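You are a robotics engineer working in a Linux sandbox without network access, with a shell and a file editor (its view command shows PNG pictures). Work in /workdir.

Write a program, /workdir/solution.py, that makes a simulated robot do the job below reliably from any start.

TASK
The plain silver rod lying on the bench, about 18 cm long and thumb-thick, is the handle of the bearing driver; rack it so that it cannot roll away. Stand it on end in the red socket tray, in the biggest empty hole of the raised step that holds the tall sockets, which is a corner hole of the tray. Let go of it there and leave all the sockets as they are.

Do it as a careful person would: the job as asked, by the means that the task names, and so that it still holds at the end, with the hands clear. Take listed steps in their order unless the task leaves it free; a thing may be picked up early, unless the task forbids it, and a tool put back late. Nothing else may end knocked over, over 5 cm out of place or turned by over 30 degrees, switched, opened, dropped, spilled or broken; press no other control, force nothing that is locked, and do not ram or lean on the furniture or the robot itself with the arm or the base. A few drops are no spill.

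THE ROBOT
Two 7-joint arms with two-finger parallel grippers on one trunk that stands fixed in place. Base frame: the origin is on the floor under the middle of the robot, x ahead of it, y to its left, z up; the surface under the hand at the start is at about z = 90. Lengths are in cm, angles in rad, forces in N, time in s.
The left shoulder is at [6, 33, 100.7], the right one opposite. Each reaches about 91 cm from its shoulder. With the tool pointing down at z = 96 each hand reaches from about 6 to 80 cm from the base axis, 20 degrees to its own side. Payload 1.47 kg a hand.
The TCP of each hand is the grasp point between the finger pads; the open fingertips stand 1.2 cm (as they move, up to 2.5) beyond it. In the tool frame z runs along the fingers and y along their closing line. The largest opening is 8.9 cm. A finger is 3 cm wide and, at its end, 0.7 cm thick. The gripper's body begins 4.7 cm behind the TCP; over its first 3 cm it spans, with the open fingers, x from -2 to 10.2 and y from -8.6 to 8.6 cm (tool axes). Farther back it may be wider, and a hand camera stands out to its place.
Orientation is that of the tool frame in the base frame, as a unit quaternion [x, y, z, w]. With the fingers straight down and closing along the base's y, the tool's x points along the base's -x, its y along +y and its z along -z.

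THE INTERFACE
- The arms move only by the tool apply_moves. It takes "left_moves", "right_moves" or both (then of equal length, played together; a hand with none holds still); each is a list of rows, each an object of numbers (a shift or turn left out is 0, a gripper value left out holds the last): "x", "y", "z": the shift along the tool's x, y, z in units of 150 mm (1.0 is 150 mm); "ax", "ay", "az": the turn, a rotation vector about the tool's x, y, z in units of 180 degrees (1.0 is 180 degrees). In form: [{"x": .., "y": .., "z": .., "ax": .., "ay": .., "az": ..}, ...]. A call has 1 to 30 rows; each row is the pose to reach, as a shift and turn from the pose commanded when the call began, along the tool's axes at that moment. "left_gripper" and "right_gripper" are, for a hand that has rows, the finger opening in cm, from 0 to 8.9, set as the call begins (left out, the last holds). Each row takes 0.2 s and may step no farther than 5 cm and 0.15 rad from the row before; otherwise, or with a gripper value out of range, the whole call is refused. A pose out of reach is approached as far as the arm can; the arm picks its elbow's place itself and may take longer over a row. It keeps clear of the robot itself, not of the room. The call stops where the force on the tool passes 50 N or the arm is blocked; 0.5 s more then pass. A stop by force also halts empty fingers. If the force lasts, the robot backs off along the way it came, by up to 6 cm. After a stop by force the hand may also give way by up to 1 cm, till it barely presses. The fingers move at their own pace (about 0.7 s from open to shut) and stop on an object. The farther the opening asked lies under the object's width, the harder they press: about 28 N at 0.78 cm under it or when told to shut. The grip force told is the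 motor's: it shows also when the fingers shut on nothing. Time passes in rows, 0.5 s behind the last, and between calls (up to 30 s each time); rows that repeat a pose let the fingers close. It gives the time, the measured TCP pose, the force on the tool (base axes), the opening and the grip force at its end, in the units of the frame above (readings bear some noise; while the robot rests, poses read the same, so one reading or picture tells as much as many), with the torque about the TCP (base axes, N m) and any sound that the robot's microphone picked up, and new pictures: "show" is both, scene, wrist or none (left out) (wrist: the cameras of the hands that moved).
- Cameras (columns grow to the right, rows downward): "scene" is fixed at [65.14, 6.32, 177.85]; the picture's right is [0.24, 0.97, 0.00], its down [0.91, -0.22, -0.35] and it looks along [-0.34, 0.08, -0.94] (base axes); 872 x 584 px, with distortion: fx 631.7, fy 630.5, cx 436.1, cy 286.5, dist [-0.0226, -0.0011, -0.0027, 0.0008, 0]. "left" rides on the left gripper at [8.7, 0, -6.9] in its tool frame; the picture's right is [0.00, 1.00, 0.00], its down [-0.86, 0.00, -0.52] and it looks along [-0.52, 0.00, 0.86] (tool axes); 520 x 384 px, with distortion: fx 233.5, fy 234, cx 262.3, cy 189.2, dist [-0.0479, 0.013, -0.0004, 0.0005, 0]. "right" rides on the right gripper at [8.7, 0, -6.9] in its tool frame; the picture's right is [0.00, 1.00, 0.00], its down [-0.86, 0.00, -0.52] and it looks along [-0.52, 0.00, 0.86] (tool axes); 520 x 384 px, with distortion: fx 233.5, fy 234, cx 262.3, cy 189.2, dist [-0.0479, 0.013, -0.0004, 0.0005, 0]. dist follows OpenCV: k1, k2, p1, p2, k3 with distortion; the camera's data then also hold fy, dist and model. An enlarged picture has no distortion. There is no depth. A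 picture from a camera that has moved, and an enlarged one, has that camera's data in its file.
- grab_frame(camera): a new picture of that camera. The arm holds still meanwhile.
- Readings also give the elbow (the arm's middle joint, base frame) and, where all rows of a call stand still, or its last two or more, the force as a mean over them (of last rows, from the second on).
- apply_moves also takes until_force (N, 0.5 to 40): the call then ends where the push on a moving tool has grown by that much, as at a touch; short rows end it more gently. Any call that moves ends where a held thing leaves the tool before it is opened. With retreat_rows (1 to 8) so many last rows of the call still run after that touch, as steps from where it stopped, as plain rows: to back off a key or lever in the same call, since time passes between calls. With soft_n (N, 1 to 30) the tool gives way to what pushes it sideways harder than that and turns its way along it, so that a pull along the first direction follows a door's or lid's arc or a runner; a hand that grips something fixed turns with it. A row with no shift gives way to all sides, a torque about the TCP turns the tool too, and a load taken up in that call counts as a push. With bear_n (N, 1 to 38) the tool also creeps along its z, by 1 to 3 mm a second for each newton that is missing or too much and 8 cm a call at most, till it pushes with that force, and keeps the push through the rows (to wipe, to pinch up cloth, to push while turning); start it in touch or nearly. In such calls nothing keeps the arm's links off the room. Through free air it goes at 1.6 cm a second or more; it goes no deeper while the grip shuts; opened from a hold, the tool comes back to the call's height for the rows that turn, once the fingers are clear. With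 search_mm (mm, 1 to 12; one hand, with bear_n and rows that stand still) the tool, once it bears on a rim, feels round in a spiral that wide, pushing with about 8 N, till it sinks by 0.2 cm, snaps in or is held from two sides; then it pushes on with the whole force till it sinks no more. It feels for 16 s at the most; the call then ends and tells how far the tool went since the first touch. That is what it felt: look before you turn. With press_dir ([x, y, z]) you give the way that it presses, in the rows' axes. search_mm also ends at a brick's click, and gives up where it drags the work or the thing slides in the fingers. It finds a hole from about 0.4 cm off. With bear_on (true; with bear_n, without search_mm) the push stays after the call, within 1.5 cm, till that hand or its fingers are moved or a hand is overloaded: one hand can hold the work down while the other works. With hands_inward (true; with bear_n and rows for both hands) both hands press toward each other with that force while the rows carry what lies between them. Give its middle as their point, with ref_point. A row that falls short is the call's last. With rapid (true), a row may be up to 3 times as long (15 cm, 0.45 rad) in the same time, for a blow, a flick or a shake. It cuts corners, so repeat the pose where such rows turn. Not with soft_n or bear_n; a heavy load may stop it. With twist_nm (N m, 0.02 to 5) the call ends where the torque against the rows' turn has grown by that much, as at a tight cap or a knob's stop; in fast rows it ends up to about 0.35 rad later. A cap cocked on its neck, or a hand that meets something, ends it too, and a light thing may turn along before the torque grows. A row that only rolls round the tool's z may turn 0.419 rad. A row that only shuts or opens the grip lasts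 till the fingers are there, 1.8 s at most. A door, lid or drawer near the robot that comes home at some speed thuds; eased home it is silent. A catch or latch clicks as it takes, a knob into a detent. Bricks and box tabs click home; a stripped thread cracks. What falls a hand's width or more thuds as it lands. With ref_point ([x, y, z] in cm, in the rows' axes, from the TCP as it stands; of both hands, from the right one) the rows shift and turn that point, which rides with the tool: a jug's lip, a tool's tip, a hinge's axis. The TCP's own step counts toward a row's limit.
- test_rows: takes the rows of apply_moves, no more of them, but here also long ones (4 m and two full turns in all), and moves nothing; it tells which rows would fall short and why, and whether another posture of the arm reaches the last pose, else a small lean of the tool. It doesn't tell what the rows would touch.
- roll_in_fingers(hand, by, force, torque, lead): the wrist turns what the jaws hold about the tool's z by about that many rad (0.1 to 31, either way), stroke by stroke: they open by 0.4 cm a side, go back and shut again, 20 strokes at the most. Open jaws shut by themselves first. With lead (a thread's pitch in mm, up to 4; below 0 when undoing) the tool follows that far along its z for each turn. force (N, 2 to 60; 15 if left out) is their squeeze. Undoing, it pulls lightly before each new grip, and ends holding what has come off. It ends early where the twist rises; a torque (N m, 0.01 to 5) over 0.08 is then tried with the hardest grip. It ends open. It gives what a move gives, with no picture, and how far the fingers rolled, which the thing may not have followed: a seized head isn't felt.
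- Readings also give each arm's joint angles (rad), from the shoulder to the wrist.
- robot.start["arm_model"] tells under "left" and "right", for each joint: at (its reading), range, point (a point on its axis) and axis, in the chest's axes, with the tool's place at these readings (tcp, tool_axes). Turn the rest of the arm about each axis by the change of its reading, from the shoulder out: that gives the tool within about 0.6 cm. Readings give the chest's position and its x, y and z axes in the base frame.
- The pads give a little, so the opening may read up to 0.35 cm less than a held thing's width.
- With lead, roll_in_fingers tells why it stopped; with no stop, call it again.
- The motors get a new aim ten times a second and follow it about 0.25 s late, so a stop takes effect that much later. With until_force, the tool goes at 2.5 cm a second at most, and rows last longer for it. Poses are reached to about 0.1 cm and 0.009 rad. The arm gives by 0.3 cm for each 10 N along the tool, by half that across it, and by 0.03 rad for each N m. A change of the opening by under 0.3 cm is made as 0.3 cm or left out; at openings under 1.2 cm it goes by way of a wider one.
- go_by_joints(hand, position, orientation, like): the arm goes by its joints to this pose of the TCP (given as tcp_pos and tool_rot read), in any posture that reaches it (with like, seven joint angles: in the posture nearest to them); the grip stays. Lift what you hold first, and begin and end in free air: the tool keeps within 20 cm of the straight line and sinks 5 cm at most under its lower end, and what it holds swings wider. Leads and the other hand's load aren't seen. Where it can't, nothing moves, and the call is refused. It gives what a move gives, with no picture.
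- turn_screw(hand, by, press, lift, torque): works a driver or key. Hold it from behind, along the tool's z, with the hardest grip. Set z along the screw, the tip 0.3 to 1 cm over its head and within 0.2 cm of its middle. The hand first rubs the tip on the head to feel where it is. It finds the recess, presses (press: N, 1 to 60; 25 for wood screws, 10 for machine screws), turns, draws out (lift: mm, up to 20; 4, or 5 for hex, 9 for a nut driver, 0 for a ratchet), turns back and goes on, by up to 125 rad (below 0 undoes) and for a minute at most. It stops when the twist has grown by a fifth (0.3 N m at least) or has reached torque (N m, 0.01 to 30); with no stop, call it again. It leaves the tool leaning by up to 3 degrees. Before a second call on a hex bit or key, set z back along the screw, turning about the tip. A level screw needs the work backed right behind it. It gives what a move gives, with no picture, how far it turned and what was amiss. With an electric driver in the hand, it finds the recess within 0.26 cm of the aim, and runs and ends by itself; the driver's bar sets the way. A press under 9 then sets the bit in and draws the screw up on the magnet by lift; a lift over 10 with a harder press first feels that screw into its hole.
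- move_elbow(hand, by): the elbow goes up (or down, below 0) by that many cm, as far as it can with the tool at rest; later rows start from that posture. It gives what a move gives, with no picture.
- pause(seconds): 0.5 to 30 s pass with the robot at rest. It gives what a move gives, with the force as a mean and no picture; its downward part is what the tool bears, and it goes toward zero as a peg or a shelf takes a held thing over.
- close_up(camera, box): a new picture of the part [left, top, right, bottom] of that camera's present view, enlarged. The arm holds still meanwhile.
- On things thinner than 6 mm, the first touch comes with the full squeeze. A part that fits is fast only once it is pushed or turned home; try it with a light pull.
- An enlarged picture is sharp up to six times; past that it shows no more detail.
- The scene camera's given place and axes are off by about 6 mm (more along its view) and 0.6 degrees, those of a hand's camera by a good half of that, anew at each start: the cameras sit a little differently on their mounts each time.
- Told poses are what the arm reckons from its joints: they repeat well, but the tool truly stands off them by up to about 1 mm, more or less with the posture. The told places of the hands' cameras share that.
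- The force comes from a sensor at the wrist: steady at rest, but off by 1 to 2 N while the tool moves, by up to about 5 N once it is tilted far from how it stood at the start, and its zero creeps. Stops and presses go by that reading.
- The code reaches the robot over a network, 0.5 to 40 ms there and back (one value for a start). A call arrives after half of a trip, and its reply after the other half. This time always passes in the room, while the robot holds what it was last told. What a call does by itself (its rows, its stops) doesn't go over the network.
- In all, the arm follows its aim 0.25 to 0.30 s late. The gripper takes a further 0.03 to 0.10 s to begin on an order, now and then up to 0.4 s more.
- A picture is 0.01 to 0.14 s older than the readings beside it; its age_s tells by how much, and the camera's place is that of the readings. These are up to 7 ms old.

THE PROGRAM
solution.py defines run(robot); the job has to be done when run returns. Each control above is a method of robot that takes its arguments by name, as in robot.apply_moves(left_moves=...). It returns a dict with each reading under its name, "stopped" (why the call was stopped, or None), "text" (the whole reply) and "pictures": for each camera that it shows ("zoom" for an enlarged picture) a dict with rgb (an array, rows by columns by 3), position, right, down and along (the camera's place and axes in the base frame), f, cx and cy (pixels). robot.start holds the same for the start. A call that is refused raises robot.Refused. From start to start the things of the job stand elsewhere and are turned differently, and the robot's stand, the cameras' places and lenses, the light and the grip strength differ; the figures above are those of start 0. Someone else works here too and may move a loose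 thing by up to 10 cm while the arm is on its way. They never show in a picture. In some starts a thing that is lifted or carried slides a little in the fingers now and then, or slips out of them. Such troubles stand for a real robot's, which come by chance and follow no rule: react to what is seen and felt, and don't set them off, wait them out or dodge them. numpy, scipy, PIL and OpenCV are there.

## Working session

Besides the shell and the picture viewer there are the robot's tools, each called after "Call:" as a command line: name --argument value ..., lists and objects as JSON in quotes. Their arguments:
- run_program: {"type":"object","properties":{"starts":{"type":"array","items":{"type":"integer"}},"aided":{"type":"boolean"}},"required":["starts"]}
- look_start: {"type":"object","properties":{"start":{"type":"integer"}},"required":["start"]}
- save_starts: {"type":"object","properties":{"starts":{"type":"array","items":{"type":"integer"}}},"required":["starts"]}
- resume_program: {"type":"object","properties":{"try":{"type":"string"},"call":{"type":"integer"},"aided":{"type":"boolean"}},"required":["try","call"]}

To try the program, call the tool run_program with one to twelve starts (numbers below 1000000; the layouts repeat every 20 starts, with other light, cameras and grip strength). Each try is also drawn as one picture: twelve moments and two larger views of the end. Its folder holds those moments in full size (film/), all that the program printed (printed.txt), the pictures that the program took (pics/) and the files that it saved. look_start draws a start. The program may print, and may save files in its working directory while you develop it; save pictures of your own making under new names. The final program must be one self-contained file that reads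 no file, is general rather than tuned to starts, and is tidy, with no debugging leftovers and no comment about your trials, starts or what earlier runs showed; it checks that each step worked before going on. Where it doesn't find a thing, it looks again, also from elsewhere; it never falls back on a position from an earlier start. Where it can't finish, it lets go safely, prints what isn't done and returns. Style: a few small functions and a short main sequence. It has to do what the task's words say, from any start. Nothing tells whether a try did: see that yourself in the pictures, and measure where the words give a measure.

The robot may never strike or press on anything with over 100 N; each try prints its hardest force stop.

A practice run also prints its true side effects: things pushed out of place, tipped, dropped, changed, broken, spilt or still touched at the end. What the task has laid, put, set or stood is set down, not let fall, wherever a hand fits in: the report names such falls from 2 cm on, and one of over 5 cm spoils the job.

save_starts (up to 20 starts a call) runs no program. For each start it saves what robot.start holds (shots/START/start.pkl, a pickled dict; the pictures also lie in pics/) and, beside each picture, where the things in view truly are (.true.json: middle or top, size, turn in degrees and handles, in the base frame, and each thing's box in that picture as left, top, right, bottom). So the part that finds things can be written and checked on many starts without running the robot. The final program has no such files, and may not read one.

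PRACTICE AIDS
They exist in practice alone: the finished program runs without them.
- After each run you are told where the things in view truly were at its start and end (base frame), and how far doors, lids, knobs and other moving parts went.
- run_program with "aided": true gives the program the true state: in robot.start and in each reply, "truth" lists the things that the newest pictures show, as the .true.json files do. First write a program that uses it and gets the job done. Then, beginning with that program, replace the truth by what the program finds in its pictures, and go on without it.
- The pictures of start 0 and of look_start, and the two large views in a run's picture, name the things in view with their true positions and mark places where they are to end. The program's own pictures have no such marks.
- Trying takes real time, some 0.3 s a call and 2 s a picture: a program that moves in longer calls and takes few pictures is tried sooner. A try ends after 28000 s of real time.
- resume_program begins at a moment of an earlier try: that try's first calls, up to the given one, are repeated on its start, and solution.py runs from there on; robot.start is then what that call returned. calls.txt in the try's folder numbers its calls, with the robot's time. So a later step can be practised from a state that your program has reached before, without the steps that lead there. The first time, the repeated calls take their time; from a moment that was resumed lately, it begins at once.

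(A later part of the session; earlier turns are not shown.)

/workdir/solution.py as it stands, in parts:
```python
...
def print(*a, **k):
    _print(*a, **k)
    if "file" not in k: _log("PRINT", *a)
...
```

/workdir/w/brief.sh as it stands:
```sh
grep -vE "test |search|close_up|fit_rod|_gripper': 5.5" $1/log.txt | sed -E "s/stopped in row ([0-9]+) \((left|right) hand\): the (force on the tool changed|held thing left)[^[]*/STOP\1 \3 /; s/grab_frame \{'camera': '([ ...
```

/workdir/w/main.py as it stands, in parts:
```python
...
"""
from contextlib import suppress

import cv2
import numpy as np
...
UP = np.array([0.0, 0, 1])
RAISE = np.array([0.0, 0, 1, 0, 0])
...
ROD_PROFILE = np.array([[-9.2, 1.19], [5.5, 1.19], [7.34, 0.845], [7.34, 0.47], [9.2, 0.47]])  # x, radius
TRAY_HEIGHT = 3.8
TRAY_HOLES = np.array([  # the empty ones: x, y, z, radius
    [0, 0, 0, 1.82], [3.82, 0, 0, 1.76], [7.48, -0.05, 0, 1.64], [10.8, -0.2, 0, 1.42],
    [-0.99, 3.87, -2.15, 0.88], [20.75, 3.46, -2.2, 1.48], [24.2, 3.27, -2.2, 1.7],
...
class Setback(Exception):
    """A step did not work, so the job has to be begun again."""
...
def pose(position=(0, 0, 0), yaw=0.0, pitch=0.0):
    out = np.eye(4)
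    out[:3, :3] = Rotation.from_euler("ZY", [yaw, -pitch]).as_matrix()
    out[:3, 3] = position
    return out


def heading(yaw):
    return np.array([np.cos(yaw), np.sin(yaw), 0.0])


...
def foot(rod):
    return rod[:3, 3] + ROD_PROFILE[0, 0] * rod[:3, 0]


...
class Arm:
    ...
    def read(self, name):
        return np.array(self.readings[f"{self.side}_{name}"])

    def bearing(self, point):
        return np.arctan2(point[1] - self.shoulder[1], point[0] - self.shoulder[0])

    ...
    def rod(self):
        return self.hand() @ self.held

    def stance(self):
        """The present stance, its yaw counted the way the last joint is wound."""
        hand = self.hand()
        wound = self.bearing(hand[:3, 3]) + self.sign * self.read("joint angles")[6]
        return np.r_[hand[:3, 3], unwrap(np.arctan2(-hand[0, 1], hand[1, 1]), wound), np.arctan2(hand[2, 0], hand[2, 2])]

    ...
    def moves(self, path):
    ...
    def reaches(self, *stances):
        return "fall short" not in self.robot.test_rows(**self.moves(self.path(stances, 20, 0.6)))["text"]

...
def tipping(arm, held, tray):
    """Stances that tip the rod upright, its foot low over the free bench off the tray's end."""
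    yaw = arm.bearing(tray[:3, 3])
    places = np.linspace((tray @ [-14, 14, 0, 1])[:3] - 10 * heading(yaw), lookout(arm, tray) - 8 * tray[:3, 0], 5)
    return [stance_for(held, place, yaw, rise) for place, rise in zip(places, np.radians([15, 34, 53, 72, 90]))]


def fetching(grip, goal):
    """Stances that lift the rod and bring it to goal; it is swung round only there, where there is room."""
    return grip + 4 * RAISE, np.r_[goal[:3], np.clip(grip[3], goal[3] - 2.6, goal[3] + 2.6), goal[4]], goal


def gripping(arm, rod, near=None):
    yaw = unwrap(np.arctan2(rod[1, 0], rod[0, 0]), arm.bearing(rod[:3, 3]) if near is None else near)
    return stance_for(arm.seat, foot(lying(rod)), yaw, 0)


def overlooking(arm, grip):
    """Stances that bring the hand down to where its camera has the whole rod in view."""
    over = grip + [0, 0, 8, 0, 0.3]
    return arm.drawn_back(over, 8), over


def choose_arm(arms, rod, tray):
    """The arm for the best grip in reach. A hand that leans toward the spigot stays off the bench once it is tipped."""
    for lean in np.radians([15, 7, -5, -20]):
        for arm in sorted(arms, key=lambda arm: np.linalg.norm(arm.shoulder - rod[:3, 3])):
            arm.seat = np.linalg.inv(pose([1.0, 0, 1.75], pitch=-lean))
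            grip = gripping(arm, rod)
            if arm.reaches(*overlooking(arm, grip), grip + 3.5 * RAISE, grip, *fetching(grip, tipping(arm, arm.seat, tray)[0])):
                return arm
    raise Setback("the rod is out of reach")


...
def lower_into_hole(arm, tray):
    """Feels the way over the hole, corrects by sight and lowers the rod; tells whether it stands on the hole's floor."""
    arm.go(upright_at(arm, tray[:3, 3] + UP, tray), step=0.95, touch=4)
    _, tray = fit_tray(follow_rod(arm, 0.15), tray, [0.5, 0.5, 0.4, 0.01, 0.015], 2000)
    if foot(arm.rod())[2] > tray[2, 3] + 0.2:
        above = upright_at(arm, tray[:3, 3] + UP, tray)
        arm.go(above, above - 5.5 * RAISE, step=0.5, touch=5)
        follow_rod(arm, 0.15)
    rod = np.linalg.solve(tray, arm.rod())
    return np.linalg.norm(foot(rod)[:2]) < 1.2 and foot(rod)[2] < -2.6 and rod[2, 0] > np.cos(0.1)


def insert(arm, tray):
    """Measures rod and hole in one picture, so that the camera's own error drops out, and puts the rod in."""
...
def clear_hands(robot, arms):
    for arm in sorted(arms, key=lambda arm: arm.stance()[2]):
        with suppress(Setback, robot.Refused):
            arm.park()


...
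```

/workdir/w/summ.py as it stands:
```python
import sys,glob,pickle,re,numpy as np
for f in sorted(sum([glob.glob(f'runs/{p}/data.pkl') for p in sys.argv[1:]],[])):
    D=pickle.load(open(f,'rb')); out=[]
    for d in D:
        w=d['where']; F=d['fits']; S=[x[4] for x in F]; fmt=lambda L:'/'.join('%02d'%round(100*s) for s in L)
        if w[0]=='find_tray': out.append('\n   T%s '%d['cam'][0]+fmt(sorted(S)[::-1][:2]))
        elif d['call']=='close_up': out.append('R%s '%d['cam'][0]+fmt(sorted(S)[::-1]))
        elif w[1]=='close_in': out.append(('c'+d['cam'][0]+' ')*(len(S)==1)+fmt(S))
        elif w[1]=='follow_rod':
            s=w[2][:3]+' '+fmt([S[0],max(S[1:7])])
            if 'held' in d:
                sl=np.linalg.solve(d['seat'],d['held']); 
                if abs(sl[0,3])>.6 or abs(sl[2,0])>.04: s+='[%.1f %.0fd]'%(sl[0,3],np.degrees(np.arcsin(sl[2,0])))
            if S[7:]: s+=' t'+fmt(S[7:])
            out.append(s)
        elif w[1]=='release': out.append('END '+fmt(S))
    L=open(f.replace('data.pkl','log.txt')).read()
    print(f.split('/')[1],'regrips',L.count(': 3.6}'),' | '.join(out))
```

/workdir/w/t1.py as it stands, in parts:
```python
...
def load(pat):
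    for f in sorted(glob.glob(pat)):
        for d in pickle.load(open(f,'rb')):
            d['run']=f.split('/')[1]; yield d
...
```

```bash
cd /workdir && echo ==10; bash w/brief.sh runs/016_start10 | awk '/FAULT slide_on_step/{p=1} p' | grep -v "fit_tray 0.[0-4][0-9] \[7[6-9]\|fit_tray 0.[0-4][0-9] \[8" | cut -c1-150 | head -32; echo ==12;  bash w/brief.sh runs/016_start12 | awk '/FAULT slide_on_step/{p=1} p' | cut -c1-150 | head -24; echo ==1; bash w/brief.sh runs/016_start1 | grep -E "FAULT|follow|PRINT" | cut -c1-150
```

```text
==10
 244.6 FAULT slide_on_step
 252.7 #161 right 12 uf4 [72.3, 4.53, 105.11] F [1.5, 2.1, -0.8] [73.8, 5.4, 104.0] 
 252.7 FAULT slide
 253.7 #162 right 1 {g: 2.75} [72.3, 4.59, 105.17] F [1.6, 2.3, 1.3] [73.8, 5.6, 103.0] 
 254.8 #163 right 1 {g: 0} [72.3, 4.6, 105.17] F [1.6, 2.2, 1.2] [73.9, 5.5, 103.0] 
 257.0 #164 right 3 uf4 [71.34, 6.34, 105.1] F [1.8, 2.1, 1.3] [72.9, 7.2, 102.9] 
 258.1 #166 right ([72.9, 7.2, 102.9], 39.0, 89)
 258.1 follow 0.32 0.55 0.55 0.43 0.50 0.48 held [-1.66 -0.06 -1.55] 13.8 foot [71.97 6.56 93.88] rise 87.6
 258.1 fit_tray 0.56 [72.37 7.07 94. ] yaw 74.8 rise 1.1 moved [ 0.1 -0.02 0.02]
 261.8 #167 right 8 {} [67.62, -6.79, 106.17] F [1.9, 2.3, -0.6] [69.2, -5.9, 104.1] 
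 262.9 #169 right ([69.3, -5.9, 104.0], -150.0, 91)
 262.9 follow 0.34 0.60 0.61 0.35 0.39 0.46 held [-1.57 -0.01 -1.79] 15.5 foot [69.06 -5.96 94.98] rise 88.2
 262.9 fit_tray 0.73 [72.37 7.13 93.82] yaw 74.8 rise 1.4 moved [ 0.15 -0. -0.16]
 262.9 fit_tray 0.73 [72.37 7.12 93.84] yaw 74.7 rise 1.4 moved [ 0.14 -0. -0.14]
 272.2 #170 right 15 uf4 [71.15, 6.56, 106.01] F [1.6, 2.0, -0.8] [72.7, 7.5, 103.9] 
 273.2 #172 right ([72.7, 7.4, 103.9], 45.0, 90)
 273.2 follow 0.37 0.48 0.47 0.45 0.53 0.54 held [-1.61 -0.01 -1.79] 15.2 foot [72.29 7.19 94.81] rise 89.9
 273.2 fit_tray 0.53 [72.33 7.07 94.05] yaw 74.7 rise 1.0 moved [-0.06 0.03 0.21]
 277.0 #173 right 13 uf5 [71.25, 6.38, 101.72] F [2.0, 2.4, 1.0] STOP13 force on the tool changed [72.8, 7.3, 99.6] 
 278.0 #175 right ([72.8, 7.3, 99.6], 43.0, 90)
 278.0 follow 0.33 0.57 0.57 0.41 0.42 0.43 held [-1.62 0.02 -1.78] 15.5 foot [72.41 7.09 90.5 ] rise 89.6
 281.3 #177 right 5 {} [63.54, 1.78, 105.64] F [1.6, 2.4, 1.2] [72.8, 7.2, 99.6] 
 281.3 #178 right ([72.8, 7.2, 99.6], -46.0, 90)
 281.3 PRINT Done: the rod stands in the corner hole of the red tray.
 286.3 #180 right 16 {} [31.9, -45.08, 119.92] F [0.5, 0.7, 1.2] [72.8, 7.2, 99.6] 
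==12
 278.2 FAULT slide_on_step
 285.9 #187 right 14 uf4 [72.27, 4.52, 105.21] F [-0.5, -0.5, -2.2] [73.8, 5.4, 104.0] 
 285.9 FAULT slide
 286.9 #188 right 1 {g: 2.75} [72.26, 4.5, 105.18] F [-0.4, -0.5, -0.8] [73.8, 5.6, 103.0] 
 287.8 #189 right 1 {g: 0} [72.25, 4.5, 105.18] F [-0.6, -0.2, -0.7] [73.9, 5.5, 103.0] 
 289.2 #190 right 3 uf4 [71.3, 6.34, 105.14] F [-0.7, -0.2, -0.6] [72.9, 7.3, 102.9] 
 290.2 #192 right ([73.0, 7.3, 103.0], 28.0, 89)
 290.2 follow 0.33 0.58 0.58 0.45 0.49 0.45 held [-1.3 -0.2 -2.59] 12.4 foot [72.8 7.01 94.06] rise 86.9
 290.2 fit_tray 0.54 [73.28 7.39 94.13] yaw 74.5 rise 1.1 moved [ 0.11 0.02 -0. ]
 292.9 #193 right 8 {} [67.49, -7.04, 106.12] F [-0.6, -0.4, -2.4] [69.2, -6.0, 104.0] 
 293.9 #195 right ([69.3, -5.9, 104.1], -138.0, 92)
 293.9 follow 0.37 0.62 0.61 0.35 0.39 0.41 held [-1.14 -0.19 -2.84] 14.7 foot [70.05 -5.61 95.21] rise 87.7
 293.9 fit_tray 0.80 [73.33 7.5 93.95] yaw 74.5 rise 1.4 moved [ 0.23 -0.01 -0.18]
 293.9 fit_tray 0.80 [73.33 7.48 93.97] yaw 74.5 rise 1.4 moved [ 0.21 -0.01 -0.16]
 302.5 #196 right 15 uf4 [71.22, 6.34, 105.98] F [-0.4, -0.5, -2.3] [72.9, 7.4, 103.8] 
 303.5 #198 right ([72.9, 7.4, 103.8], -48.0, 90)
 303.5 follow 0.34 0.64 0.63 0.38 0.52 0.51 held [-1.14 -0.21 -2.8 ] 14.8 foot [73.36 7.52 94.99] rise 89.3
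 303.5 fit_tray 0.53 [73.25 7.37 94.25] yaw 74.4 rise 1.0 moved [-0.14 0.05 0.3 ]
 307.2 #199 right 13 uf5 [71.17, 6.18, 101.74] F [-0.4, 0.0, -0.6] STOP13 force on the tool changed [72.8, 7.2, 99.6] 
 308.2 #201 right ([72.8, 7.2, 99.6], 80.0, 90)
 308.2 follow 0.33 0.66 0.65 0.48 0.44 0.39 held [-1.14 -0.2 -2.86] 15.3 foot [73.45 7.34 90.72] rise 89.4
 311.4 #203 right 5 {} [63.38, 1.57, 105.72] F [-0.6, 0.2, -0.5] [72.8, 7.1, 99.6] 
 311.4 #204 right ([72.8, 7.1, 99.6], -59.0, 90)
 311.4 PRINT Done: the rod stands in the corner hole of the red tray.
==1
 30.7 follow 0.34 0.60 0.39 0.30 0.36 0.35 held [-0.72 0.21 -1.37] 15.3 foot [55. -4.91 91.67] rise 0.2
 30.7 FAULT slide_53
 39.9 FAULT slide
 47.4 PRINT Setback: the rod is not in the hand.
 87.0 PRINT Setback: the rod is no longer where it was seen.
 101.1 follow 0.39 0.56 0.42 0.38 0.33 0.33 held [-0.99 0.06 -1.2 ] -5.4 foot [59.34 -9.9 91.62] rise -0.5
 101.1 FAULT slide_72
 107.3 FAULT slide
 111.2 PRINT Setback: the rod cannot be stood up from this grip.
 132.5 follow 0.35 0.60 0.34 0.32 0.31 0.30 held [-1.1 0.04 -1.49] -5.2 foot [ 64.64 -14.63 91.51] rise -0.4
 138.4 follow 0.30 0.55 0.33 0.33 0.36 0.39 held [-1.1 -0.03 -1.49] -5.7 foot [ 46.25 -11.92 93.92] rise 14.2
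 143.4 PRINT Setback: the rod cannot be stood up from this grip.
 162.6 follow 0.37 0.58 0.28 0.28 0.28 0.28 held [-0.56 0.02 -1.52] 15.0 foot [ 46.44 -11.77 91.59] rise -0.2
 169.7 follow 0.33 0.61 0.40 0.32 0.43 0.44 held [-0.47 0.02 -1.51] 15.0 foot [ 67.99 -10.53 94.87] rise 89.7
 169.7 FAULT slide_near_tray
 177.4 FAULT slide
 183.2 follow 0.29 0.32 0.43 0.64 0.47 0.36 held [-4.82 0.03 -1.47] 0.8 foot [67.77 -1.01 90.56] rise 75.0
 185.0 follow 0.32 0.32 0.43 0.64 0.47 0.39 held [-4.81 0.02 -1.45] 0.9 foot [67.79 -1.02 90.57] rise 75.1
 195.5 PRINT Setback: the rod cannot be stood up from this grip.
 215.8 follow 0.42 0.61 0.29 0.30 0.32 0.29 held [-0.54 -0.01 -1.6 ] 15.2 foot [ 46.16 -11.94 91.53] rise -0.1
 223.3 follow 0.31 0.60 0.37 0.32 0.42 0.43 held [-0.45 -0.02 -1.55] 15.1 foot [ 67.85 -10.64 94.88] rise 89.6
 223.3 FAULT slide_over_tray
 233.0 FAULT slide
 237.4 follow 0.25 0.22 0.21 0.30 0.32 0.32 held [-5.75 0.18 -0.68] 11.5 foot [66.79 1.48 90.08] rise 86.7
 241.9 follow 0.27 0.26 0.25 0.35 0.32 0.33 held [-5.18 0.12 -0.93] 13.5 foot [ 68.39 -10.81 95.12] rise 88.2
 243.4 follow 0.27 0.25 0.26 0.34 0.31 0.34 held [-4.75 0.11 -0.62] 15.4 foot [ 68.43 -10.73 95.61] rise 86.4
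 251.0 PRINT Setback: the rod sits badly in the fingers.
 272.9 follow 0.37 0.60 0.45 0.30 0.38 0.35 held [-0.52 0.02 -1.45] 14.9 foot [47.1 -9.45 91.58] rise -0.2
 280.2 follow 0.33 0.62 0.43 0.41 0.41 0.43 held [-0.42 -0.01 -1.42] 14.9 foot [ 67.97 -10.51 94.88] rise 89.8
 280.2 FAULT slide_on_step
 287.5 FAULT slide
 291.8 follow 0.32 0.58 0.56 0.42 0.50 0.48 held [-1.31 -0.05 -1.41] 11.8 foot [71.66 1.54 93.94] rise 86.8
 295.6 follow 0.33 0.62 0.62 0.42 0.43 0.46 held [-1.27 0.02 -1.76] 14.1 foot [ 68.42 -10.58 94.92] rise 87.5
 305.2 follow 0.33 0.52 0.51 0.46 0.52 0.52 held [-1.29 -0.01 -1.78] 13.8 foot [72.18 2.1 94.62] rise 89.6
 310.1 follow 0.37 0.65 0.57 0.40 0.43 0.39 held [-1.27 0. -1.79] 13.9 foot [72.31 2.04 90.53] rise 89.5
 313.2 PRINT Done: the rod stands in the corner hole of the red tray.
```

```bash
cd /workdir && echo ==10; bash w/brief.sh runs/016_start10 | awk '/FAULT slide_over_tray/{p=1} p' | cut -c1-150 | head -20; grep -B3 "not seen standing" runs/016_start10/log.txt | cut -c1-160; echo ==12;  bash w/brief.sh runs/016_start12 | grep -B12 -A4 "fell short" | cut -c1-150; echo ==1; bash w/brief.sh runs/016_start1 | awk '$1>98 && $1<118'| cut -c1-150
```

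```text
==10
 190.1 FAULT slide_over_tray
 198.3 #132 right 14 uf4 [67.11, 7.06, 105.15] F [2.0, 2.1, -0.9] [68.6, 7.9, 104.2] 
 198.3 FAULT slide
 199.3 #133 right 1 {g: 2.75} [67.07, 7.1, 105.16] F [1.6, 2.1, 1.3] [66.3, 6.5, 100.7] 
 200.3 #134 right 1 {g: 0} [67.08, 7.11, 105.14] F [1.8, 2.4, 1.2] [66.0, 6.4, 100.7] 
 202.9 #135 right 5 uf4 [71.01, 6.33, 105.18] F [1.5, 2.0, 3.6] STOP5 force on the tool changed [68.9, 5.5, 100.8] 
 203.9 #137 right ([68.8, 5.6, 100.7], -81.0, 83)
 203.9 follow 0.16 0.17 0.30 0.25 0.28 0.31 held [-8.35 0.12 -3.2 ] 16.9 foot [71.75 7.08 87.07] rise 88.7
 203.9 fit_tray 0.48 [72.24 6.99 94.17] yaw 74.5 rise 0.9 moved [0.01 0.1 0.19]
 206.9 #139 right 5 {} [63.25, 1.7, 109.18] F [1.7, 2.1, 0.8] [59.4, -3.7, 91.2] 
 206.9 #140 right ([59.4, -3.7, 91.2], -135.0, 14)
 206.9 PRINT Setback: the rod is not seen standing in the hole.
 213.6 #142 right 15 {} [32.04, -44.9, 120.05] F [0.6, 0.7, 0.2] [59.4, -3.7, 91.2] 
 213.6 #143 scene ([59.4, -3.7, 91.2], -135.0, 14)
 213.6 fit_tray 0.35 [73.47 8.18 94.37] yaw 74.1 rise -0.2 moved [0.51 0.05 0.57]
 213.6 fit_tray 0.22 [78.56 39.81 93.83] yaw -104.4 rise 0.5 moved [-0.43 0.43 0.03]
 213.6 fit_tray 0.09 [70.17 -2.62 91.8 ] yaw 73.1 rise 0.5 moved [ 1.82 0.65 -2. ]
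 213.6 #144 scene ([59.4, -3.7, 91.2], -135.0, 14)
 225.6 #147 right 19 {} [59.56, -3.48, 101.12] F [0.5, 0.7, -0.1] [59.4, -3.7, 91.2] 
 225.6 #148 right ([59.4, -3.7, 91.2], -135.0, 14)
 206.9 #139 right 5 {} [63.25, 1.7, 109.18] F [1.7, 2.1, 0.8] w 5.52 0.0  [59.4, -3.7, 91.2] 
 206.9 #140 grab_frame {'camera': 'right'} ([59.4, -3.7, 91.2], -135.0, 14)
 206.9        fit_rod 0.07 [70.51  7.19 96.49] yaw -175.8 rise 82.3 moved [0.23 0.8  0.8 ]
 206.9 PRINT Setback: the rod is not seen standing in the hole.
==12
 238.4 #155 right 3 {} [59.11, -0.47, 96.23] F [0.1, -0.3, -0.2] [57.9, -0.9, 91.2] 
 238.4 #156 right ([57.9, -0.9, 91.2], 28.0, 10)
 240.7 #157 right 7 uf6 [59.35, -0.44, 93.15] F [0.1, -0.6, 0.1] [57.9, -0.9, 91.2] 
 241.8 #158 right 1 {g: 0} [59.34, -0.43, 93.15] F [0.4, -0.6, 0.3] [58.0, -1.1, 91.2] 
 241.8 #159 right ([58.0, -1.1, 91.2], 27.0, 11)
 243.0 #161 right ([58.0, -1.1, 91.2], 27.0, 11)
 243.0 follow 0.47 0.68 0.47 0.35 0.44 0.41 held [-0.53 -0.22 -2.55] 15.6 foot [50.23 -5.39 90.77] rise 0.4
 244.7 #162 right 7 {} [59.19, -0.52, 95.75] F [0.2, -0.3, -1.5] [57.8, -1.2, 93.7] 
 245.7 #164 right ([57.8, -1.2, 93.7], 27.0, 12)
 245.7 follow 0.32 0.60 0.36 0.32 0.34 0.33 held [-0.51 -0.2 -2.58] 15.6 foot [50.09 -5.48 93.29] rise 0.4
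 247.1 #165 right 6 {} [59.05, -0.65, 96.36] F [0.1, -0.5, -1.4] [57.7, -1.3, 94.4] 
 250.4 #167 right 13 uf6 [58.99, -0.6, 93.19] F [0.3, -0.3, -1.4] STOP5 force on the tool changed [57.6, -1.3, 91.2] 
 250.4 PRINT Setback: the hand fell short of its aim.
 255.3 #169 right 17 {} [31.89, -45.09, 119.87] F [0.1, 0.1, 0.0] [57.6, -1.3, 91.2] 
 255.3 #170 scene ([57.6, -1.3, 91.2], 28.0, 15)
 255.3 fit_tray 0.86 [73.17 7.07 94.72] yaw 74.7 rise -0.6 moved [-0.05 0.38 0.92]
 255.3 fit_tray 0.58 [78.53 38.77 91.8 ] yaw -104.6 rise -0.6 moved [-0.01 0.35 -2. ]
==1
 98.7 #66 right 8 uf6 [68.86, -6.55, 92.87] F [-0.6, 0.4, 0.3] [68.1, -6.8, 91.2] 
 99.9 #67 right 1 {g: 0} [68.85, -6.57, 92.82] F [-0.3, -0.1, 0.5] [68.1, -6.9, 91.2] 
 99.9 #68 right ([68.1, -6.9, 91.2], 20.0, 55)
 101.1 #70 right ([68.1, -6.9, 91.2], 20.0, 54)
 101.1 follow 0.39 0.56 0.42 0.38 0.33 0.33 held [-0.99 0.06 -1.2 ] -5.4 foot [59.34 -9.9 91.62] rise -0.5
 101.1 FAULT slide_72
 104.7 #71 right 13 {} [54.65, -7.65, 97.62] F [-0.1, 0.0, -1.8] [54.3, -7.8, 95.8] 
 107.3 #72 right 9 {} [62.7, -16.02, 104.53] F [0.3, 0.5, -1.9] [63.9, -15.3, 103.3] 
 107.3 FAULT slide
 108.3 #73 right 1 {g: 2.75} [62.73, -15.93, 104.58] F [0.8, 0.6, 0.3] [73.1, -11.0, 91.2] 
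 109.2 #74 right 1 {g: 0} [62.73, -15.93, 104.58] F [0.7, 0.4, 0.4] [73.1, -11.0, 91.2] 
 111.2 PRINT Setback: the rod cannot be stood up from this grip.
```

```bash
cd /workdir && sed -n '150,168p' runs/016_start12/calls.txt | cut -c1-260; grep -E "#15[0-9]|#16[0-9]" runs/016_start12/log.txt | cut -c1-170; cat w/main.py > solution.py; cat >> solution.py <<'E'


def run(robot):
    readings = dict(robot.start)
    r = robot.pause(seconds=0.5); readings.update(r)
    print({k: v for k, v in r.items() if k not in ("pictures", "text", "truth", "arm_model")})
    arm = Arm(robot, "right", readings)
    print(arm.stance())
    arm.held = np.linalg.inv(pose([1.0, 0, 2.4], pitch=-np.radians(15.6)))
    tray = pose([73.17, 7.07, 93.8], np.radians(74.7)); way = tipping(arm, arm.held, tray)
    print(fetching(arm.stance(), way[0]))
    path = arm.path(fetching(arm.stance(), way[0]), 2, 0.125)
    print(robot.test_rows(**arm.moves(path))["text"])
    r = robot.apply_moves(**arm.moves(path)); readings.update(r)
    print(r["text"]); print(arm.stance())
E
```

```text
150 229.7 s grab_frame
151 231.3 s close_up
152 231.9 s test_rows
153 236.5 s apply_moves
154 236.5 s grab_frame
155 238.4 s apply_moves
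156 238.4 s grab_frame
157 240.7 s apply_moves
158 241.8 s apply_moves
159 241.8 s grab_frame
160 243.0 s pause
161 243.0 s grab_frame
162 244.7 s apply_moves
163 245.7 s pause
164 245.7 s grab_frame
165 247.1 s apply_moves
166 248.1 s pause
167 250.4 s apply_moves
168 251.3 s apply_moves
 226.0 #150 grab_frame {'camera': 'scene'} ([57.9, -0.9, 91.2], 28.0, 10)
 226.0 #151 close_up {'camera': 'scene', 'box': [323, 312, 471, 493]} ([57.9, -0.9, 91.2], 28.0, 10)
 226.0 #152 test right every row is in reach
 236.5 #153 right 16 {} [59.12, -0.77, 100.8] F [0.1, -0.1, 0.3] w 5.47 0.1  [57.9, -0.9, 91.2] 
 236.5 #154 grab_frame {'camera': 'right'} ([57.9, -0.9, 91.2], 28.0, 10)
 238.4 #155 right 3 {} [59.11, -0.47, 96.23] F [0.1, -0.3, -0.2] w 5.47 0.1  [57.9, -0.9, 91.2] 
 238.4 #156 grab_frame {'camera': 'right'} ([57.9, -0.9, 91.2], 28.0, 10)
 240.7 #157 right 7 {'until_force': 6} [59.35, -0.44, 93.15] F [0.1, -0.6, 0.1] w 5.47 0.0  [57.9, -0.9, 91.2] 
 241.8 #158 right 1 {'right_gripper': 0} [59.34, -0.43, 93.15] F [0.4, -0.6, 0.3] w 2.37 27.7  [58.0, -1.1, 91.2] 
 241.8 #159 grab_frame {'camera': 'right'} ([58.0, -1.1, 91.2], 27.0, 11)
 243.0 #161 grab_frame {'camera': 'right'} ([58.0, -1.1, 91.2], 27.0, 11)
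 244.7 #162 right 7 {} [59.19, -0.52, 95.75] F [0.2, -0.3, -1.5] w 2.37 27.9  [57.8, -1.2, 93.7] 
 245.7 #164 grab_frame {'camera': 'right'} ([57.8, -1.2, 93.7], 27.0, 12)
 247.1 #165 right 6 {} [59.05, -0.65, 96.36] F [0.1, -0.5, -1.4] w 2.37 27.3  [57.7, -1.3, 94.4] 
 250.4 #167 right 13 {'until_force': 6} [58.99, -0.6, 93.19] F [0.3, -0.3, -1.4] w 2.37 28.3 stopped in row 5 (right hand): the force on the tool changed by as muc [57.6,
 251.3 #168 right 1 {'right_gripper': 5.5} [58.99, -0.6, 93.2] F [0.4, -0.5, 0.6] w 5.47 0.0  [57.6, -1.3, 91.2] 
 255.3 #169 right 17 {} [31.89, -45.09, 119.87] F [0.1, 0.1, 0.0] w 5.47 0.1  [57.6, -1.3, 91.2] 
```

Call:
resume_program --try "016_start12" --call 160 --aided true

```text
start 12: the program ran to its end; ended at 245 s after 3 calls; force stops 0; side effects: driver handle is still touched; picture: runs/017_start12/film.png
truly, at the start (base frame, cm): driver handle middle [41.9, 7.3, 91.2], turned 99.0 degrees; red tray back row 1 hole top [72.7, 7.3, 90.4], turned -105.0 degrees; short socket middle [71.0, 15.5, 91.7], turned -139.0 degrees; short socket middle [70.4, 13.4, 91.7], turned -107.0 degrees; short socket middle [71.8, 17.6, 91.8], turned -35.0 degrees; short socket middle [72.5, 20.0, 91.8], turned -109.0 degrees; short socket middle [69.9, 11.4, 91.7], turned -131.0 degrees; short socket middle [69.3, 9.4, 91.7], turned -111.0 degrees; short socket middle [73.3, 22.6, 91.8], turned -105.0 degrees; short socket middle [74.1, 25.4, 91.8], turned -103.0 degrees; socket tray middle [75.4, 23.2, 91.9], turned -105.0 degrees; deep socket middle [76.9, 20.8, 93.5], turned -85.0 degrees; deep socket middle [77.8, 23.5, 93.5], turned -113.0 degrees; deep socket middle [78.6, 26.2, 93.5], turned -83.0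 degrees; deep socket middle [79.4, 28.6, 93.5], turned 65.0 degrees
truly, at the end (base frame, cm): driver handle middle [57.9, -1.3, 93.7], turned 27.0 degrees; red tray back row 1 hole top [72.7, 7.3, 90.4], turned -105.0 degrees; short socket middle [69.3, 9.4, 91.7], turned -111.0 degrees; short socket middle [69.9, 11.4, 91.7], turned -131.0 degrees; short socket middle [70.4, 13.4, 91.7], turned -107.0 degrees; small drive adapter middle [78.7, 0.5, 91.7], turned -64.0 degrees; short socket middle [71.0, 15.5, 91.7], turned -139.0 degrees; large drive adapter middle [79.3, 2.6, 92.2], turned -62.0 degrees; short socket middle [80.1, 4.5, 91.7], turned -152.0 degrees; short socket middle [71.8, 17.6, 91.8], turned -35.0 degrees; short socket middle [80.6, 6.5, 91.7], turned 16.0 degrees; short socket middle [81.2, 8.7, 91.7], turned 66.0 degrees; deep socket middle [83.3, 0.0, 93.5], turned 36.0 degrees; short socket middle [72.5, 20.0, 91.8], turned -109.0 degrees; deep socket middle [84.1, 3.0, 93.5], turned 110.0 degrees; short socket middle [81.7, 10.7, 91.7], turned -142.0 degrees
truly, parts that move: tester hex turns from 0 (shut) to 60 (open) degrees: 0 at the start, 0 to 0 on the way, 0 at the end; red peak pointer turns from 0 (shut) to 62 (open) degrees: 0 at the start, 0 to 0 on the way, 0 at the end
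{'stopped': None, 't': 244.0, 'left_tcp_pos': [32.14, 45.06, 120.04], 'left_tool_rot': [0.977, 0.212, 0.001, -0.001], 'left_contact_force': [0.0, 0.1, 0.1], 'left_mean force': [-0.03, 0.11, 0.24], 'left_torque': [-0.02, -0.01, 0.0], 'left_gripper_width': 5.52, 'left_gripper_force': 0.0, 'left_joint angles': [0.59, -0.695, -0.534, 1.82, -0.358, 1.922, 0.464], 'left_elbow': [-5.21, 43.69, 126.11], 'right_tcp_pos': [59.35, -0.42, 93.15], 'right_tool_rot': [0.962, 0.24, -0.129, 0.03], 'right_contact_force': [0.4, -0.6, 0.1], 'right_mean force': [0.01, -1.02, 0.4], 'right_torque': [0.09, -0.08, -0.03], 'right_gripper_width': 2.37, 'right_gripper_force': 27.2, 'right_joint angles': [0.553, 0.958, -0.033, 0.674, 0.045, 1.777, 0.044], 'right_elbow': [29.11, -18.99, 113.29], 'chest position': [0.0, 0.01, 100.69], 'chest axes': [[1.0, 0.0, 0.0], [0.0, 1.0, 0.0], [0.0, 0.0, 1.0]]}
[59.35       -0.42       93.15        0.48841821 -0.26555493]
(array([59.35      , -0.42      , 97.15      ,  0.48841821, -0.26555493]), array([ 5.53117957e+01, -3.13340761e+00,  9.87581762e+01,  4.88418212e-01,
       -1.04719755e-02]), array([ 5.53117957e+01, -3.13340761e+00,  9.87581762e+01,  5.37875981e-01,
       -1.04719755e-02]))
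right hand would fall short: row 3 (row 3: the arm is stretched; short by 1.4 cm and 0.0 rad; another posture of the arm reaches the last pose)
t: 245.2
left_tcp_pos: [32.14, 45.07, 120.04]
left_tool_rot: [0.977, 0.212, 0.001, -0.001]
left_contact_force: [-0.2, 0.2, -0.3]
left_torque: [-0.03, -0.03, 0.0]
left_gripper_width: 5.52
left_gripper_force: 0.0
left_joint angles: [0.59, -0.695, -0.534, 1.82, -0.358, 1.922, 0.464]
left_elbow: [-5.21, 43.69, 126.11]
right_tcp_pos: [59.23, -0.57, 95.72]
right_tool_rot: [0.962, 0.24, -0.128, 0.033]
right_contact_force: [0.2, -0.3, -1.5]
right_torque: [0.08, -0.01, -0.02]
right_gripper_width: 2.37
right_gripper_force: 28.4
right_joint angles: [0.553, 1.056, -0.052, 0.419, 0.056, 1.93, 0.045]
right_elbow: [30.01, -18.49, 110.6]
right hand out of reach, approached as far as the arm can: row 3 (row 3: the arm is stretched; short by 1.4 cm and 0.0 rad)
right joints allow a turn about the tool's z of: [2.967, -3.142]
chest position: [0.0, 0.01, 100.69]
chest axes: [[1.0, 0.0, 0.0], [0.0, 1.0, 0.0], [0.0, 0.0, 1.0]]
[59.23       -0.57       95.72        0.48925228 -0.2650703 ]
```

```bash
cd /workdir && cat > w/seated.py <<'E'
import sys,glob,pickle,numpy as np
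sys.path.insert(0,'w'); import main as m
out=[]
for f in sorted(sum([glob.glob(f'runs/{p}/data.pkl') for p in sys.argv[1:]],[])):
    D=pickle.load(open(f,'rb'))
    if D[-1]['where'][1]!='release': continue
    tray=D[-3]['fits'][-1][5]; rod=np.linalg.solve(tray,D[-2]['hand']@D[-2]['held']); ft=m.foot(rod)
    out.append('%s %.2f %.2f %.1f lean %.0f'%(f.split('/')[1],np.hypot(*ft[:2]),ft[2],np.degrees(np.arccos(rod[2,0])),np.degrees(np.arcsin(D[-2]['seat'][2,0]))))
print(' | '.join(out))
E
python w/seated.py '01[0-6]_*'
python - <<'E'
s=open('/workdir/w/main.py').read()
s=s.replace('''            if arm.reaches(*overlooking(arm, grip), grip + 3.5 * RAISE, grip, *fetching(grip, tipping(arm, arm.seat, tray)[0])):
''','''            reserve = grip + np.r_[4 * UP + 2 * heading(arm.bearing(grip)), 0, 0]
            if arm.reaches(*overlooking(arm, grip), reserve, grip, *fetching(grip, tipping(arm, arm.seat, tray)[0])):
''')
open('/workdir/w/main.py','w').write(s)
E
```

```text
010_start19 0.10 -3.38 0.6 lean 16 | 010_start4 0.04 -3.52 1.0 lean 15 | 010_start5 0.03 -3.62 0.9 lean 15 | 012_start0 0.13 -3.74 0.5 lean 15 | 012_start13 0.16 -3.50 1.0 lean 15 | 012_start15 0.14 -3.42 0.8 lean 15 | 012_start16 0.23 -3.40 0.3 lean 15 | 012_start2 0.09 -3.48 0.2 lean 15 | 012_start3 0.09 -3.72 0.5 lean 16 | 012_start7 0.30 -3.70 0.9 lean 15 | 012_start9 0.14 -3.43 1.5 lean 16 | 013_start1 0.18 -3.72 0.5 lean 15 | 013_start10 0.02 -3.59 0.7 lean 15 | 013_start11 0.18 -3.62 0.4 lean 15 | 013_start12 0.17 -3.79 0.5 lean 15 | 013_start14 0.17 -3.46 1.7 lean 15 | 013_start17 0.18 -3.62 0.5 lean 15 | 013_start18 0.13 -3.40 1.2 lean 15 | 013_start6 0.07 -3.49 0.7 lean 15 | 013_start8 0.08 -3.53 0.8 lean 15 | 014_start1 0.09 -3.60 1.1 lean 15 | 014_start6 0.07 -3.53 0.6 lean 15 | 016_start1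 0.15 -3.59 0.3 lean 15 | 016_start10 0.08 -3.55 0.8 lean 15 | 016_start12 0.21 -3.52 1.0 lean 16
```

```bash
cd /workdir && python - <<'E'
s=open('w/main.py').read()
s=s.replace("TRAY_HEIGHT = 3.8\n","TRAY_HEIGHT = 3.8\nHOLE_DEPTH = 3.5\n")
s=s.replace("    return np.linalg.norm(foot(rod)[:2]) < 1.2 and foot(rod)[2] < -2.6 and rod[2, 0] > np.cos(0.1)",
"    x, y, z = foot(rod)\n    return np.hypot(x, y) < 1.2 and abs(z + HOLE_DEPTH) < 0.9 and rod[2, 0] > np.cos(0.1)")
open('w/main.py','w').write(s)
E
(sed 's/np.radians(\[15, 7, -5, -20\])/np.radians([7, -5, -20])/' w/main.py; cat w/devtail.py) > solution.py; grep -c "\[7, -5" solution.py
```

```text
1
```

Call:
run_program --starts '[1,6,8,12]' --aided true

```text
start 1: the program ran to its end; ended at 69 s after 37 calls; force stops 0; side effects: none; picture: runs/018_start1/film.png
truly, at the start (base frame, cm): driver handle middle [53.0, 3.6, 91.2], turned 105.0 degrees; red tray back row 1 hole top [72.7, 2.3, 90.4], turned -105.0 degrees; short socket middle [70.4, 8.4, 91.7], turned -107.0 degrees; short socket middle [69.9, 6.4, 91.7], turned -131.0 degrees; short socket middle [71.0, 10.5, 91.7], turned -139.0 degrees; short socket middle [69.3, 4.4, 91.7], turned -111.0 degrees; short socket middle [71.8, 12.6, 91.8], turned -35.0 degrees; short socket middle [72.5, 15.0, 91.8], turned -109.0 degrees; short socket middle [73.3, 17.6, 91.8], turned -105.0 degrees
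truly, at the end (base frame, cm): driver handle middle [72.6, 2.2, 99.6], turned -17.0 degrees; red tray back row 1 hole top [72.7, 2.3, 90.4], turned -105.0 degrees
truly, parts that move: tester hex turns from 0 (shut) to 60 (open) degrees: 0 at the start, 0 to 0 on the way, 0 at the end; red peak pointer turns from 0 (shut) to 62 (open) degrees: 0 at the start, 0 to 0 on the way, 0 at the end
Done: the rod stands in the corner hole of the red tray.

start 6: the program ran to its end; ended at 65 s after 34 calls; force stops 0; side effects: none; picture: runs/018_start6/film.png
truly, at the start (base frame, cm): driver handle middle [56.1, -14.4, 91.2], turned 67.0 degrees; red tray back row 1 hole top [72.7, 2.3, 90.4], turned -105.0 degrees; short socket middle [69.3, 4.4, 91.7], turned -111.0 degrees; short socket middle [69.9, 6.4, 91.7], turned -131.0 degrees; short socket middle [70.4, 8.4, 91.7], turned -107.0 degrees; short socket middle [71.0, 10.5, 91.7], turned -139.0 degrees; short socket middle [71.8, 12.6, 91.8], turned -35.0 degrees; short socket middle [72.5, 15.0, 91.8], turned -109.0 degrees
truly, at the end (base frame, cm): driver handle middle [72.8, 2.3, 99.6], turned 4.0 degrees; red tray back row 1 hole top [72.7, 2.3, 90.4], turned -105.0 degrees; tester hex middle [55.2, -58.9, 95.0], turned to 0.0 degrees (shut 0.0, open 60.0); red peak pointer middle [59.8, -56.7, 94.6], turned to 0.0 degrees (shut 0.0, open 62.0)
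truly, parts that move: tester hex turns from 0 (shut) to 60 (open) degrees: 0 at the start, 0 to 0 on the way, 0 at the end; red peak pointer turns from 0 (shut) to 62 (open) degrees: 0 at the start, 0 to 0 on the way, 0 at the end
Done: the rod stands in the corner hole of the red tray.

start 8: the program ran to its end; ended at 97 s after 57 calls; force stops 0; side effects: none; picture: runs/018_start8/film.png
truly, at the start (base frame, cm): driver handle middle [36.0, 3.7, 91.2], turned 4.0 degrees; red tray back row 1 hole top [62.7, 7.3, 90.4], turned -105.0 degrees; short socket middle [60.4, 13.4, 91.7], turned -107.0 degrees; short socket middle [59.9, 11.4, 91.7], turned -131.0 degrees; short socket middle [59.3, 9.4, 91.7], turned -111.0 degrees; short socket middle [61.0, 15.5, 91.7], turned -139.0 degrees; short socket middle [61.8, 17.6, 91.8], turned -35.0 degrees; short socket middle [62.5, 20.0, 91.8], turned -109.0 degrees; short socket middle [63.3, 22.6, 91.8], turned -105.0 degrees; short socket middle [64.1, 25.4, 91.8], turned -103.0 degrees; deep socket middle [66.9, 20.8, 93.5], turned -85.0 degrees; socket tray middle [65.4, 23.2, 91.9], turned -105.0 degrees; small drive adapter middle [68.7, 0.5, 91.7], turned -64.0 degrees; deep socket middle [67.8, 23.5, 93.5], turned -113.0 degrees; large drive adapter middle [69.3, 2.5, 92.2], turned -62.0 degrees; deep socket middle [68.7, 26.2, 93.5], turned -83.0 degrees
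truly, at the end (base frame, cm): driver handle middle [62.8, 7.3, 99.6], turned -48.0 degrees; red tray back row 1 hole top [62.7, 7.3, 90.4], turned -105.0 degrees; tester hex middle [45.2, -53.9, 95.0], turned to 0.0 degrees (shut 0.0, open 60.0); red peak pointer middle [49.8, -51.7, 94.6], turned to 0.0 degrees (shut 0.0, open 62.0)
truly, parts that move: tester hex turns from 0 (shut) to 60 (open) degrees: 0 at the start, 0 to 0 on the way, 0 at the end; red peak pointer turns from 0 (shut) to 62 (open) degrees: 0 at the start, 0 to 0 on the way, 0 at the end
Setback: the rod is no longer where it was seen.
Done: the rod stands in the corner hole of the red tray.

start 12: the program ran to its end; ended at 92 s after 55 calls; force stops 0; side effects: none; picture: runs/018_start12/film.png
truly, at the start (base frame, cm): driver handle middle [41.9, 7.3, 91.2], turned 99.0 degrees; red tray back row 1 hole top [72.7, 7.3, 90.4], turned -105.0 degrees; short socket middle [71.0, 15.5, 91.7], turned -139.0 degrees; short socket middle [70.4, 13.4, 91.7], turned -107.0 degrees; short socket middle [71.8, 17.6, 91.8], turned -35.0 degrees; short socket middle [72.5, 20.0, 91.8], turned -109.0 degrees; short socket middle [69.9, 11.4, 91.7], turned -131.0 degrees; short socket middle [69.3, 9.4, 91.7], turned -111.0 degrees; short socket middle [73.3, 22.6, 91.8], turned -105.0 degrees; short socket middle [74.1, 25.4, 91.8], turned -103.0 degrees; socket tray middle [75.4, 23.2, 91.9], turned -105.0 degrees; deep socket middle [76.9, 20.8, 93.5], turned -85.0 degrees; deep socket middle [77.8, 23.5, 93.5], turned -113.0 degrees; deep socket middle [78.6, 26.2, 93.5], turned -83.0 degrees; deep socket middle [79.4, 28.6, 93.5], turned 65.0 degrees
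truly, at the end (base frame, cm): driver handle middle [72.5, 7.3, 99.6], turned -10.0 degrees; red tray back row 1 hole top [72.7, 7.3, 90.4], turned -105.0 degrees; tester hex middle [55.3, -53.8, 95.0], turned to 0.0 degrees (shut 0.0, open 60.0); red peak pointer middle [59.8, -51.7, 94.6], turned to 0.0 degrees (shut 0.0, open 62.0)
truly, parts that move: tester hex turns from 0 (shut) to 60 (open) degrees: 0 at the start, 0 to 0 on the way, 0 at the end; red peak pointer turns from 0 (shut) to 62 (open) degrees: 0 at the start, 0 to 0 on the way, 0 at the end
Setback: the rod is no longer where it was seen.
Done: the rod stands in the corner hole of the red tray.
```

```bash
cd /workdir && python w/summ.py '018_*' | cut -c1-170; cat w/main.py > solution.py; cat >> solution.py <<'E'


def run(robot):
    readings = dict(robot.start)
    arms = [Arm(robot, side, readings) for side in ("left", "right")]
    clear_hands(robot, arms)
    tray = pose([72.7, 12.3, 93.8], np.radians(75))
    for x in (34, 44, 54, 62, 70):
        row = []
        for y in (-30, -15, 0, 14, 26):
            cell = ""
            for yaw in range(0, 360, 45):
                try:
                    arm = choose_arm(arms, pose([x, y, 91.2], np.radians(yaw)), tray)
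                    lean = round(np.degrees(np.arcsin(arm.seat[2, 0])))
                    cell += {15: "Aa", 7: "Bb", -5: "Cc", -20: "Dd"}[lean][arm.side == "right"]
                except Setback: cell += "-"
                except robot.Refused: cell += "!"
            row.append(cell)
        print(x, *row)
E
```

```text
018_start1 regrips 0 
   Ts 79/53 | Rs 52/42 | Rs 25/22 | Rs 26/20 | cl 55 | 61/37 | fol 58/58 | fol 53/53 t44/44 | fol 64/53 t12 | fol 56/58 | END 54
018_start12 regrips 0 
   Ts 86/58 | Rs 57/42 | Rs 43/37 | Rs 14/12 | cl 51 | 30/28 | cl 30 | 30/41 | 
   Ts 86/58 | Rs 56/45 | Rs 17/14 | cl 50 | 61/40 | fol 52/52 | fol 50/51 t50/50 | fol 63/52 t16 | fol 56/61 | END 55
018_start6 regrips 0 
   Ts 52/36 | Rs 59/39 | cr 45 | 56/47 | fol 57/57 | fol 62/63 t73/73 | fol 58/53 t49 | fol 54/57 | END 56
018_start8 regrips 0 
   Ts 56/45 | Rs 64/37 | Rs 29/18 | Rs 21/20 | cl 62 | 10/12 | cl 19 | 16/19 | 
   Ts 57/45 | Rs 60/35 | Rs 35/30 | Rs 23/22 | cr 60 | 70/39 | fol 59/60 | fol 59/59 t77/77 | fol 62/56 t52 | fol 58/60 | END 55
```

Call:
run_program --starts '[1]' --aided true

```text
start 1: the program ran to its end; ended at 20 s after 316 calls; force stops 0; side effects: none; picture: runs/019_start1/film.png
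truly, at the start (base frame, cm): driver handle middle [53.0, 3.6, 91.2], turned 105.0 degrees; red tray back row 1 hole top [72.7, 2.3, 90.4], turned -105.0 degrees; short socket middle [70.4, 8.4, 91.7], turned -107.0 degrees; short socket middle [69.9, 6.4, 91.7], turned -131.0 degrees; short socket middle [71.0, 10.5, 91.7], turned -139.0 degrees; short socket middle [69.3, 4.4, 91.7], turned -111.0 degrees; short socket middle [71.8, 12.6, 91.8], turned -35.0 degrees; short socket middle [72.5, 15.0, 91.8], turned -109.0 degrees; short socket middle [73.3, 17.6, 91.8], turned -105.0 degrees
truly, at the end (base frame, cm): driver handle middle [53.0, 3.6, 91.2], turned 105.0 degrees; red tray back row 1 hole top [72.7, 2.3, 90.4], turned -105.0 degrees
truly, parts that move: tester hex turns from 0 (shut) to 60 (open) degrees: 0 at the start, 0 to 0 on the way, 0 at the end; red peak pointer turns from 0 (shut) to 62 (open) degrees: 0 at the start, 0 to 0 on the way, 0 at the end
34 aaaaaaaa aaaaaaaa AAAAAAAA AAAAAAAA AAAAAAAA
44 aaaaaaaa aaaaaaaa AAAAAAAA AAAAAAAA AAAAAAAA
54 aaaaaaaa aaaaaaaa AAAAAAAA AAAAAAAA AAAAAAAA
62 aaaaaaaa aaaaaaaa CAAAAAaa AAAAAAAA AAAAAAAA
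70 cbaaaaab cccaaaac Dd-----D CCAAAACC CBAAAAAC
```

```bash
cd /workdir && python - <<'E'
s=open('w/main.py').read()
a=s.index("    for lean in np.radians([15, 7, -5, -20]):"); b=s.index('    raise Setback("the rod is out of reach")')
s=s[:a]+'''    nearest_first = sorted(arms, key=lambda arm: np.linalg.norm(arm.shoulder - rod[:3, 3]))
    for spare, lean, arm in product((2, 0), np.radians([15, 7, -5, -20]), nearest_first):
        arm.seat = np.linalg.inv(pose([1.0, 0, 1.75], pitch=-lean))
        grip = gripping(arm, rod)
        beyond = grip + np.r_[4 * UP + spare * heading(arm.bearing(grip)), 0, 0]
        if arm.reaches(*overlooking(arm, grip), beyond, grip, *fetching(grip, tipping(arm, arm.seat, tray)[0])):
            return arm
'''+s[b:]
s=s.replace("from contextlib import suppress\n","from contextlib import suppress\nfrom itertools import product\n")
open('w/main.py','w').write(s)
t=open('solution.py').read(); t=t[t.rindex("\n\ndef run(robot):"):]
t=t.replace("(34, 44, 54, 62, 70)","(66, 70, 74)").replace("(-30, -15, 0, 14, 26)","(-12, -6, 0)")
open('solution.py','w').write(s+t)
E
```

```text
(no output)
```

Call:
run_program --starts '[1]' --aided true

```text
start 1: the program ran to its end; ended at 24 s after 674 calls; force stops 0; side effects: none; picture: runs/020_start1/film.png
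truly, at the start (base frame, cm): driver handle middle [53.0, 3.6, 91.2], turned 105.0 degrees; red tray back row 1 hole top [72.7, 2.3, 90.4], turned -105.0 degrees; short socket middle [70.4, 8.4, 91.7], turned -107.0 degrees; short socket middle [69.9, 6.4, 91.7], turned -131.0 degrees; short socket middle [71.0, 10.5, 91.7], turned -139.0 degrees; short socket middle [69.3, 4.4, 91.7], turned -111.0 degrees; short socket middle [71.8, 12.6, 91.8], turned -35.0 degrees; short socket middle [72.5, 15.0, 91.8], turned -109.0 degrees; short socket middle [73.3, 17.6, 91.8], turned -105.0 degrees
truly, at the end (base frame, cm): driver handle middle [53.0, 3.6, 91.2], turned 105.0 degrees; red tray back row 1 hole top [72.7, 2.3, 90.4], turned -105.0 degrees
truly, parts that move: tester hex turns from 0 (shut) to 60 (open) degrees: 0 at the start, 0 to 0 on the way, 0 at the end; red peak pointer turns from 0 (shut) to 62 (open) degrees: 0 at the start, 0 to 0 on the way, 0 at the end
66 cbaaaaaa cccaaaab Ccd---DC
70 cccaaaac ddd----d Ddd---DD
74 ddd----d dd------ Dd-----D
```

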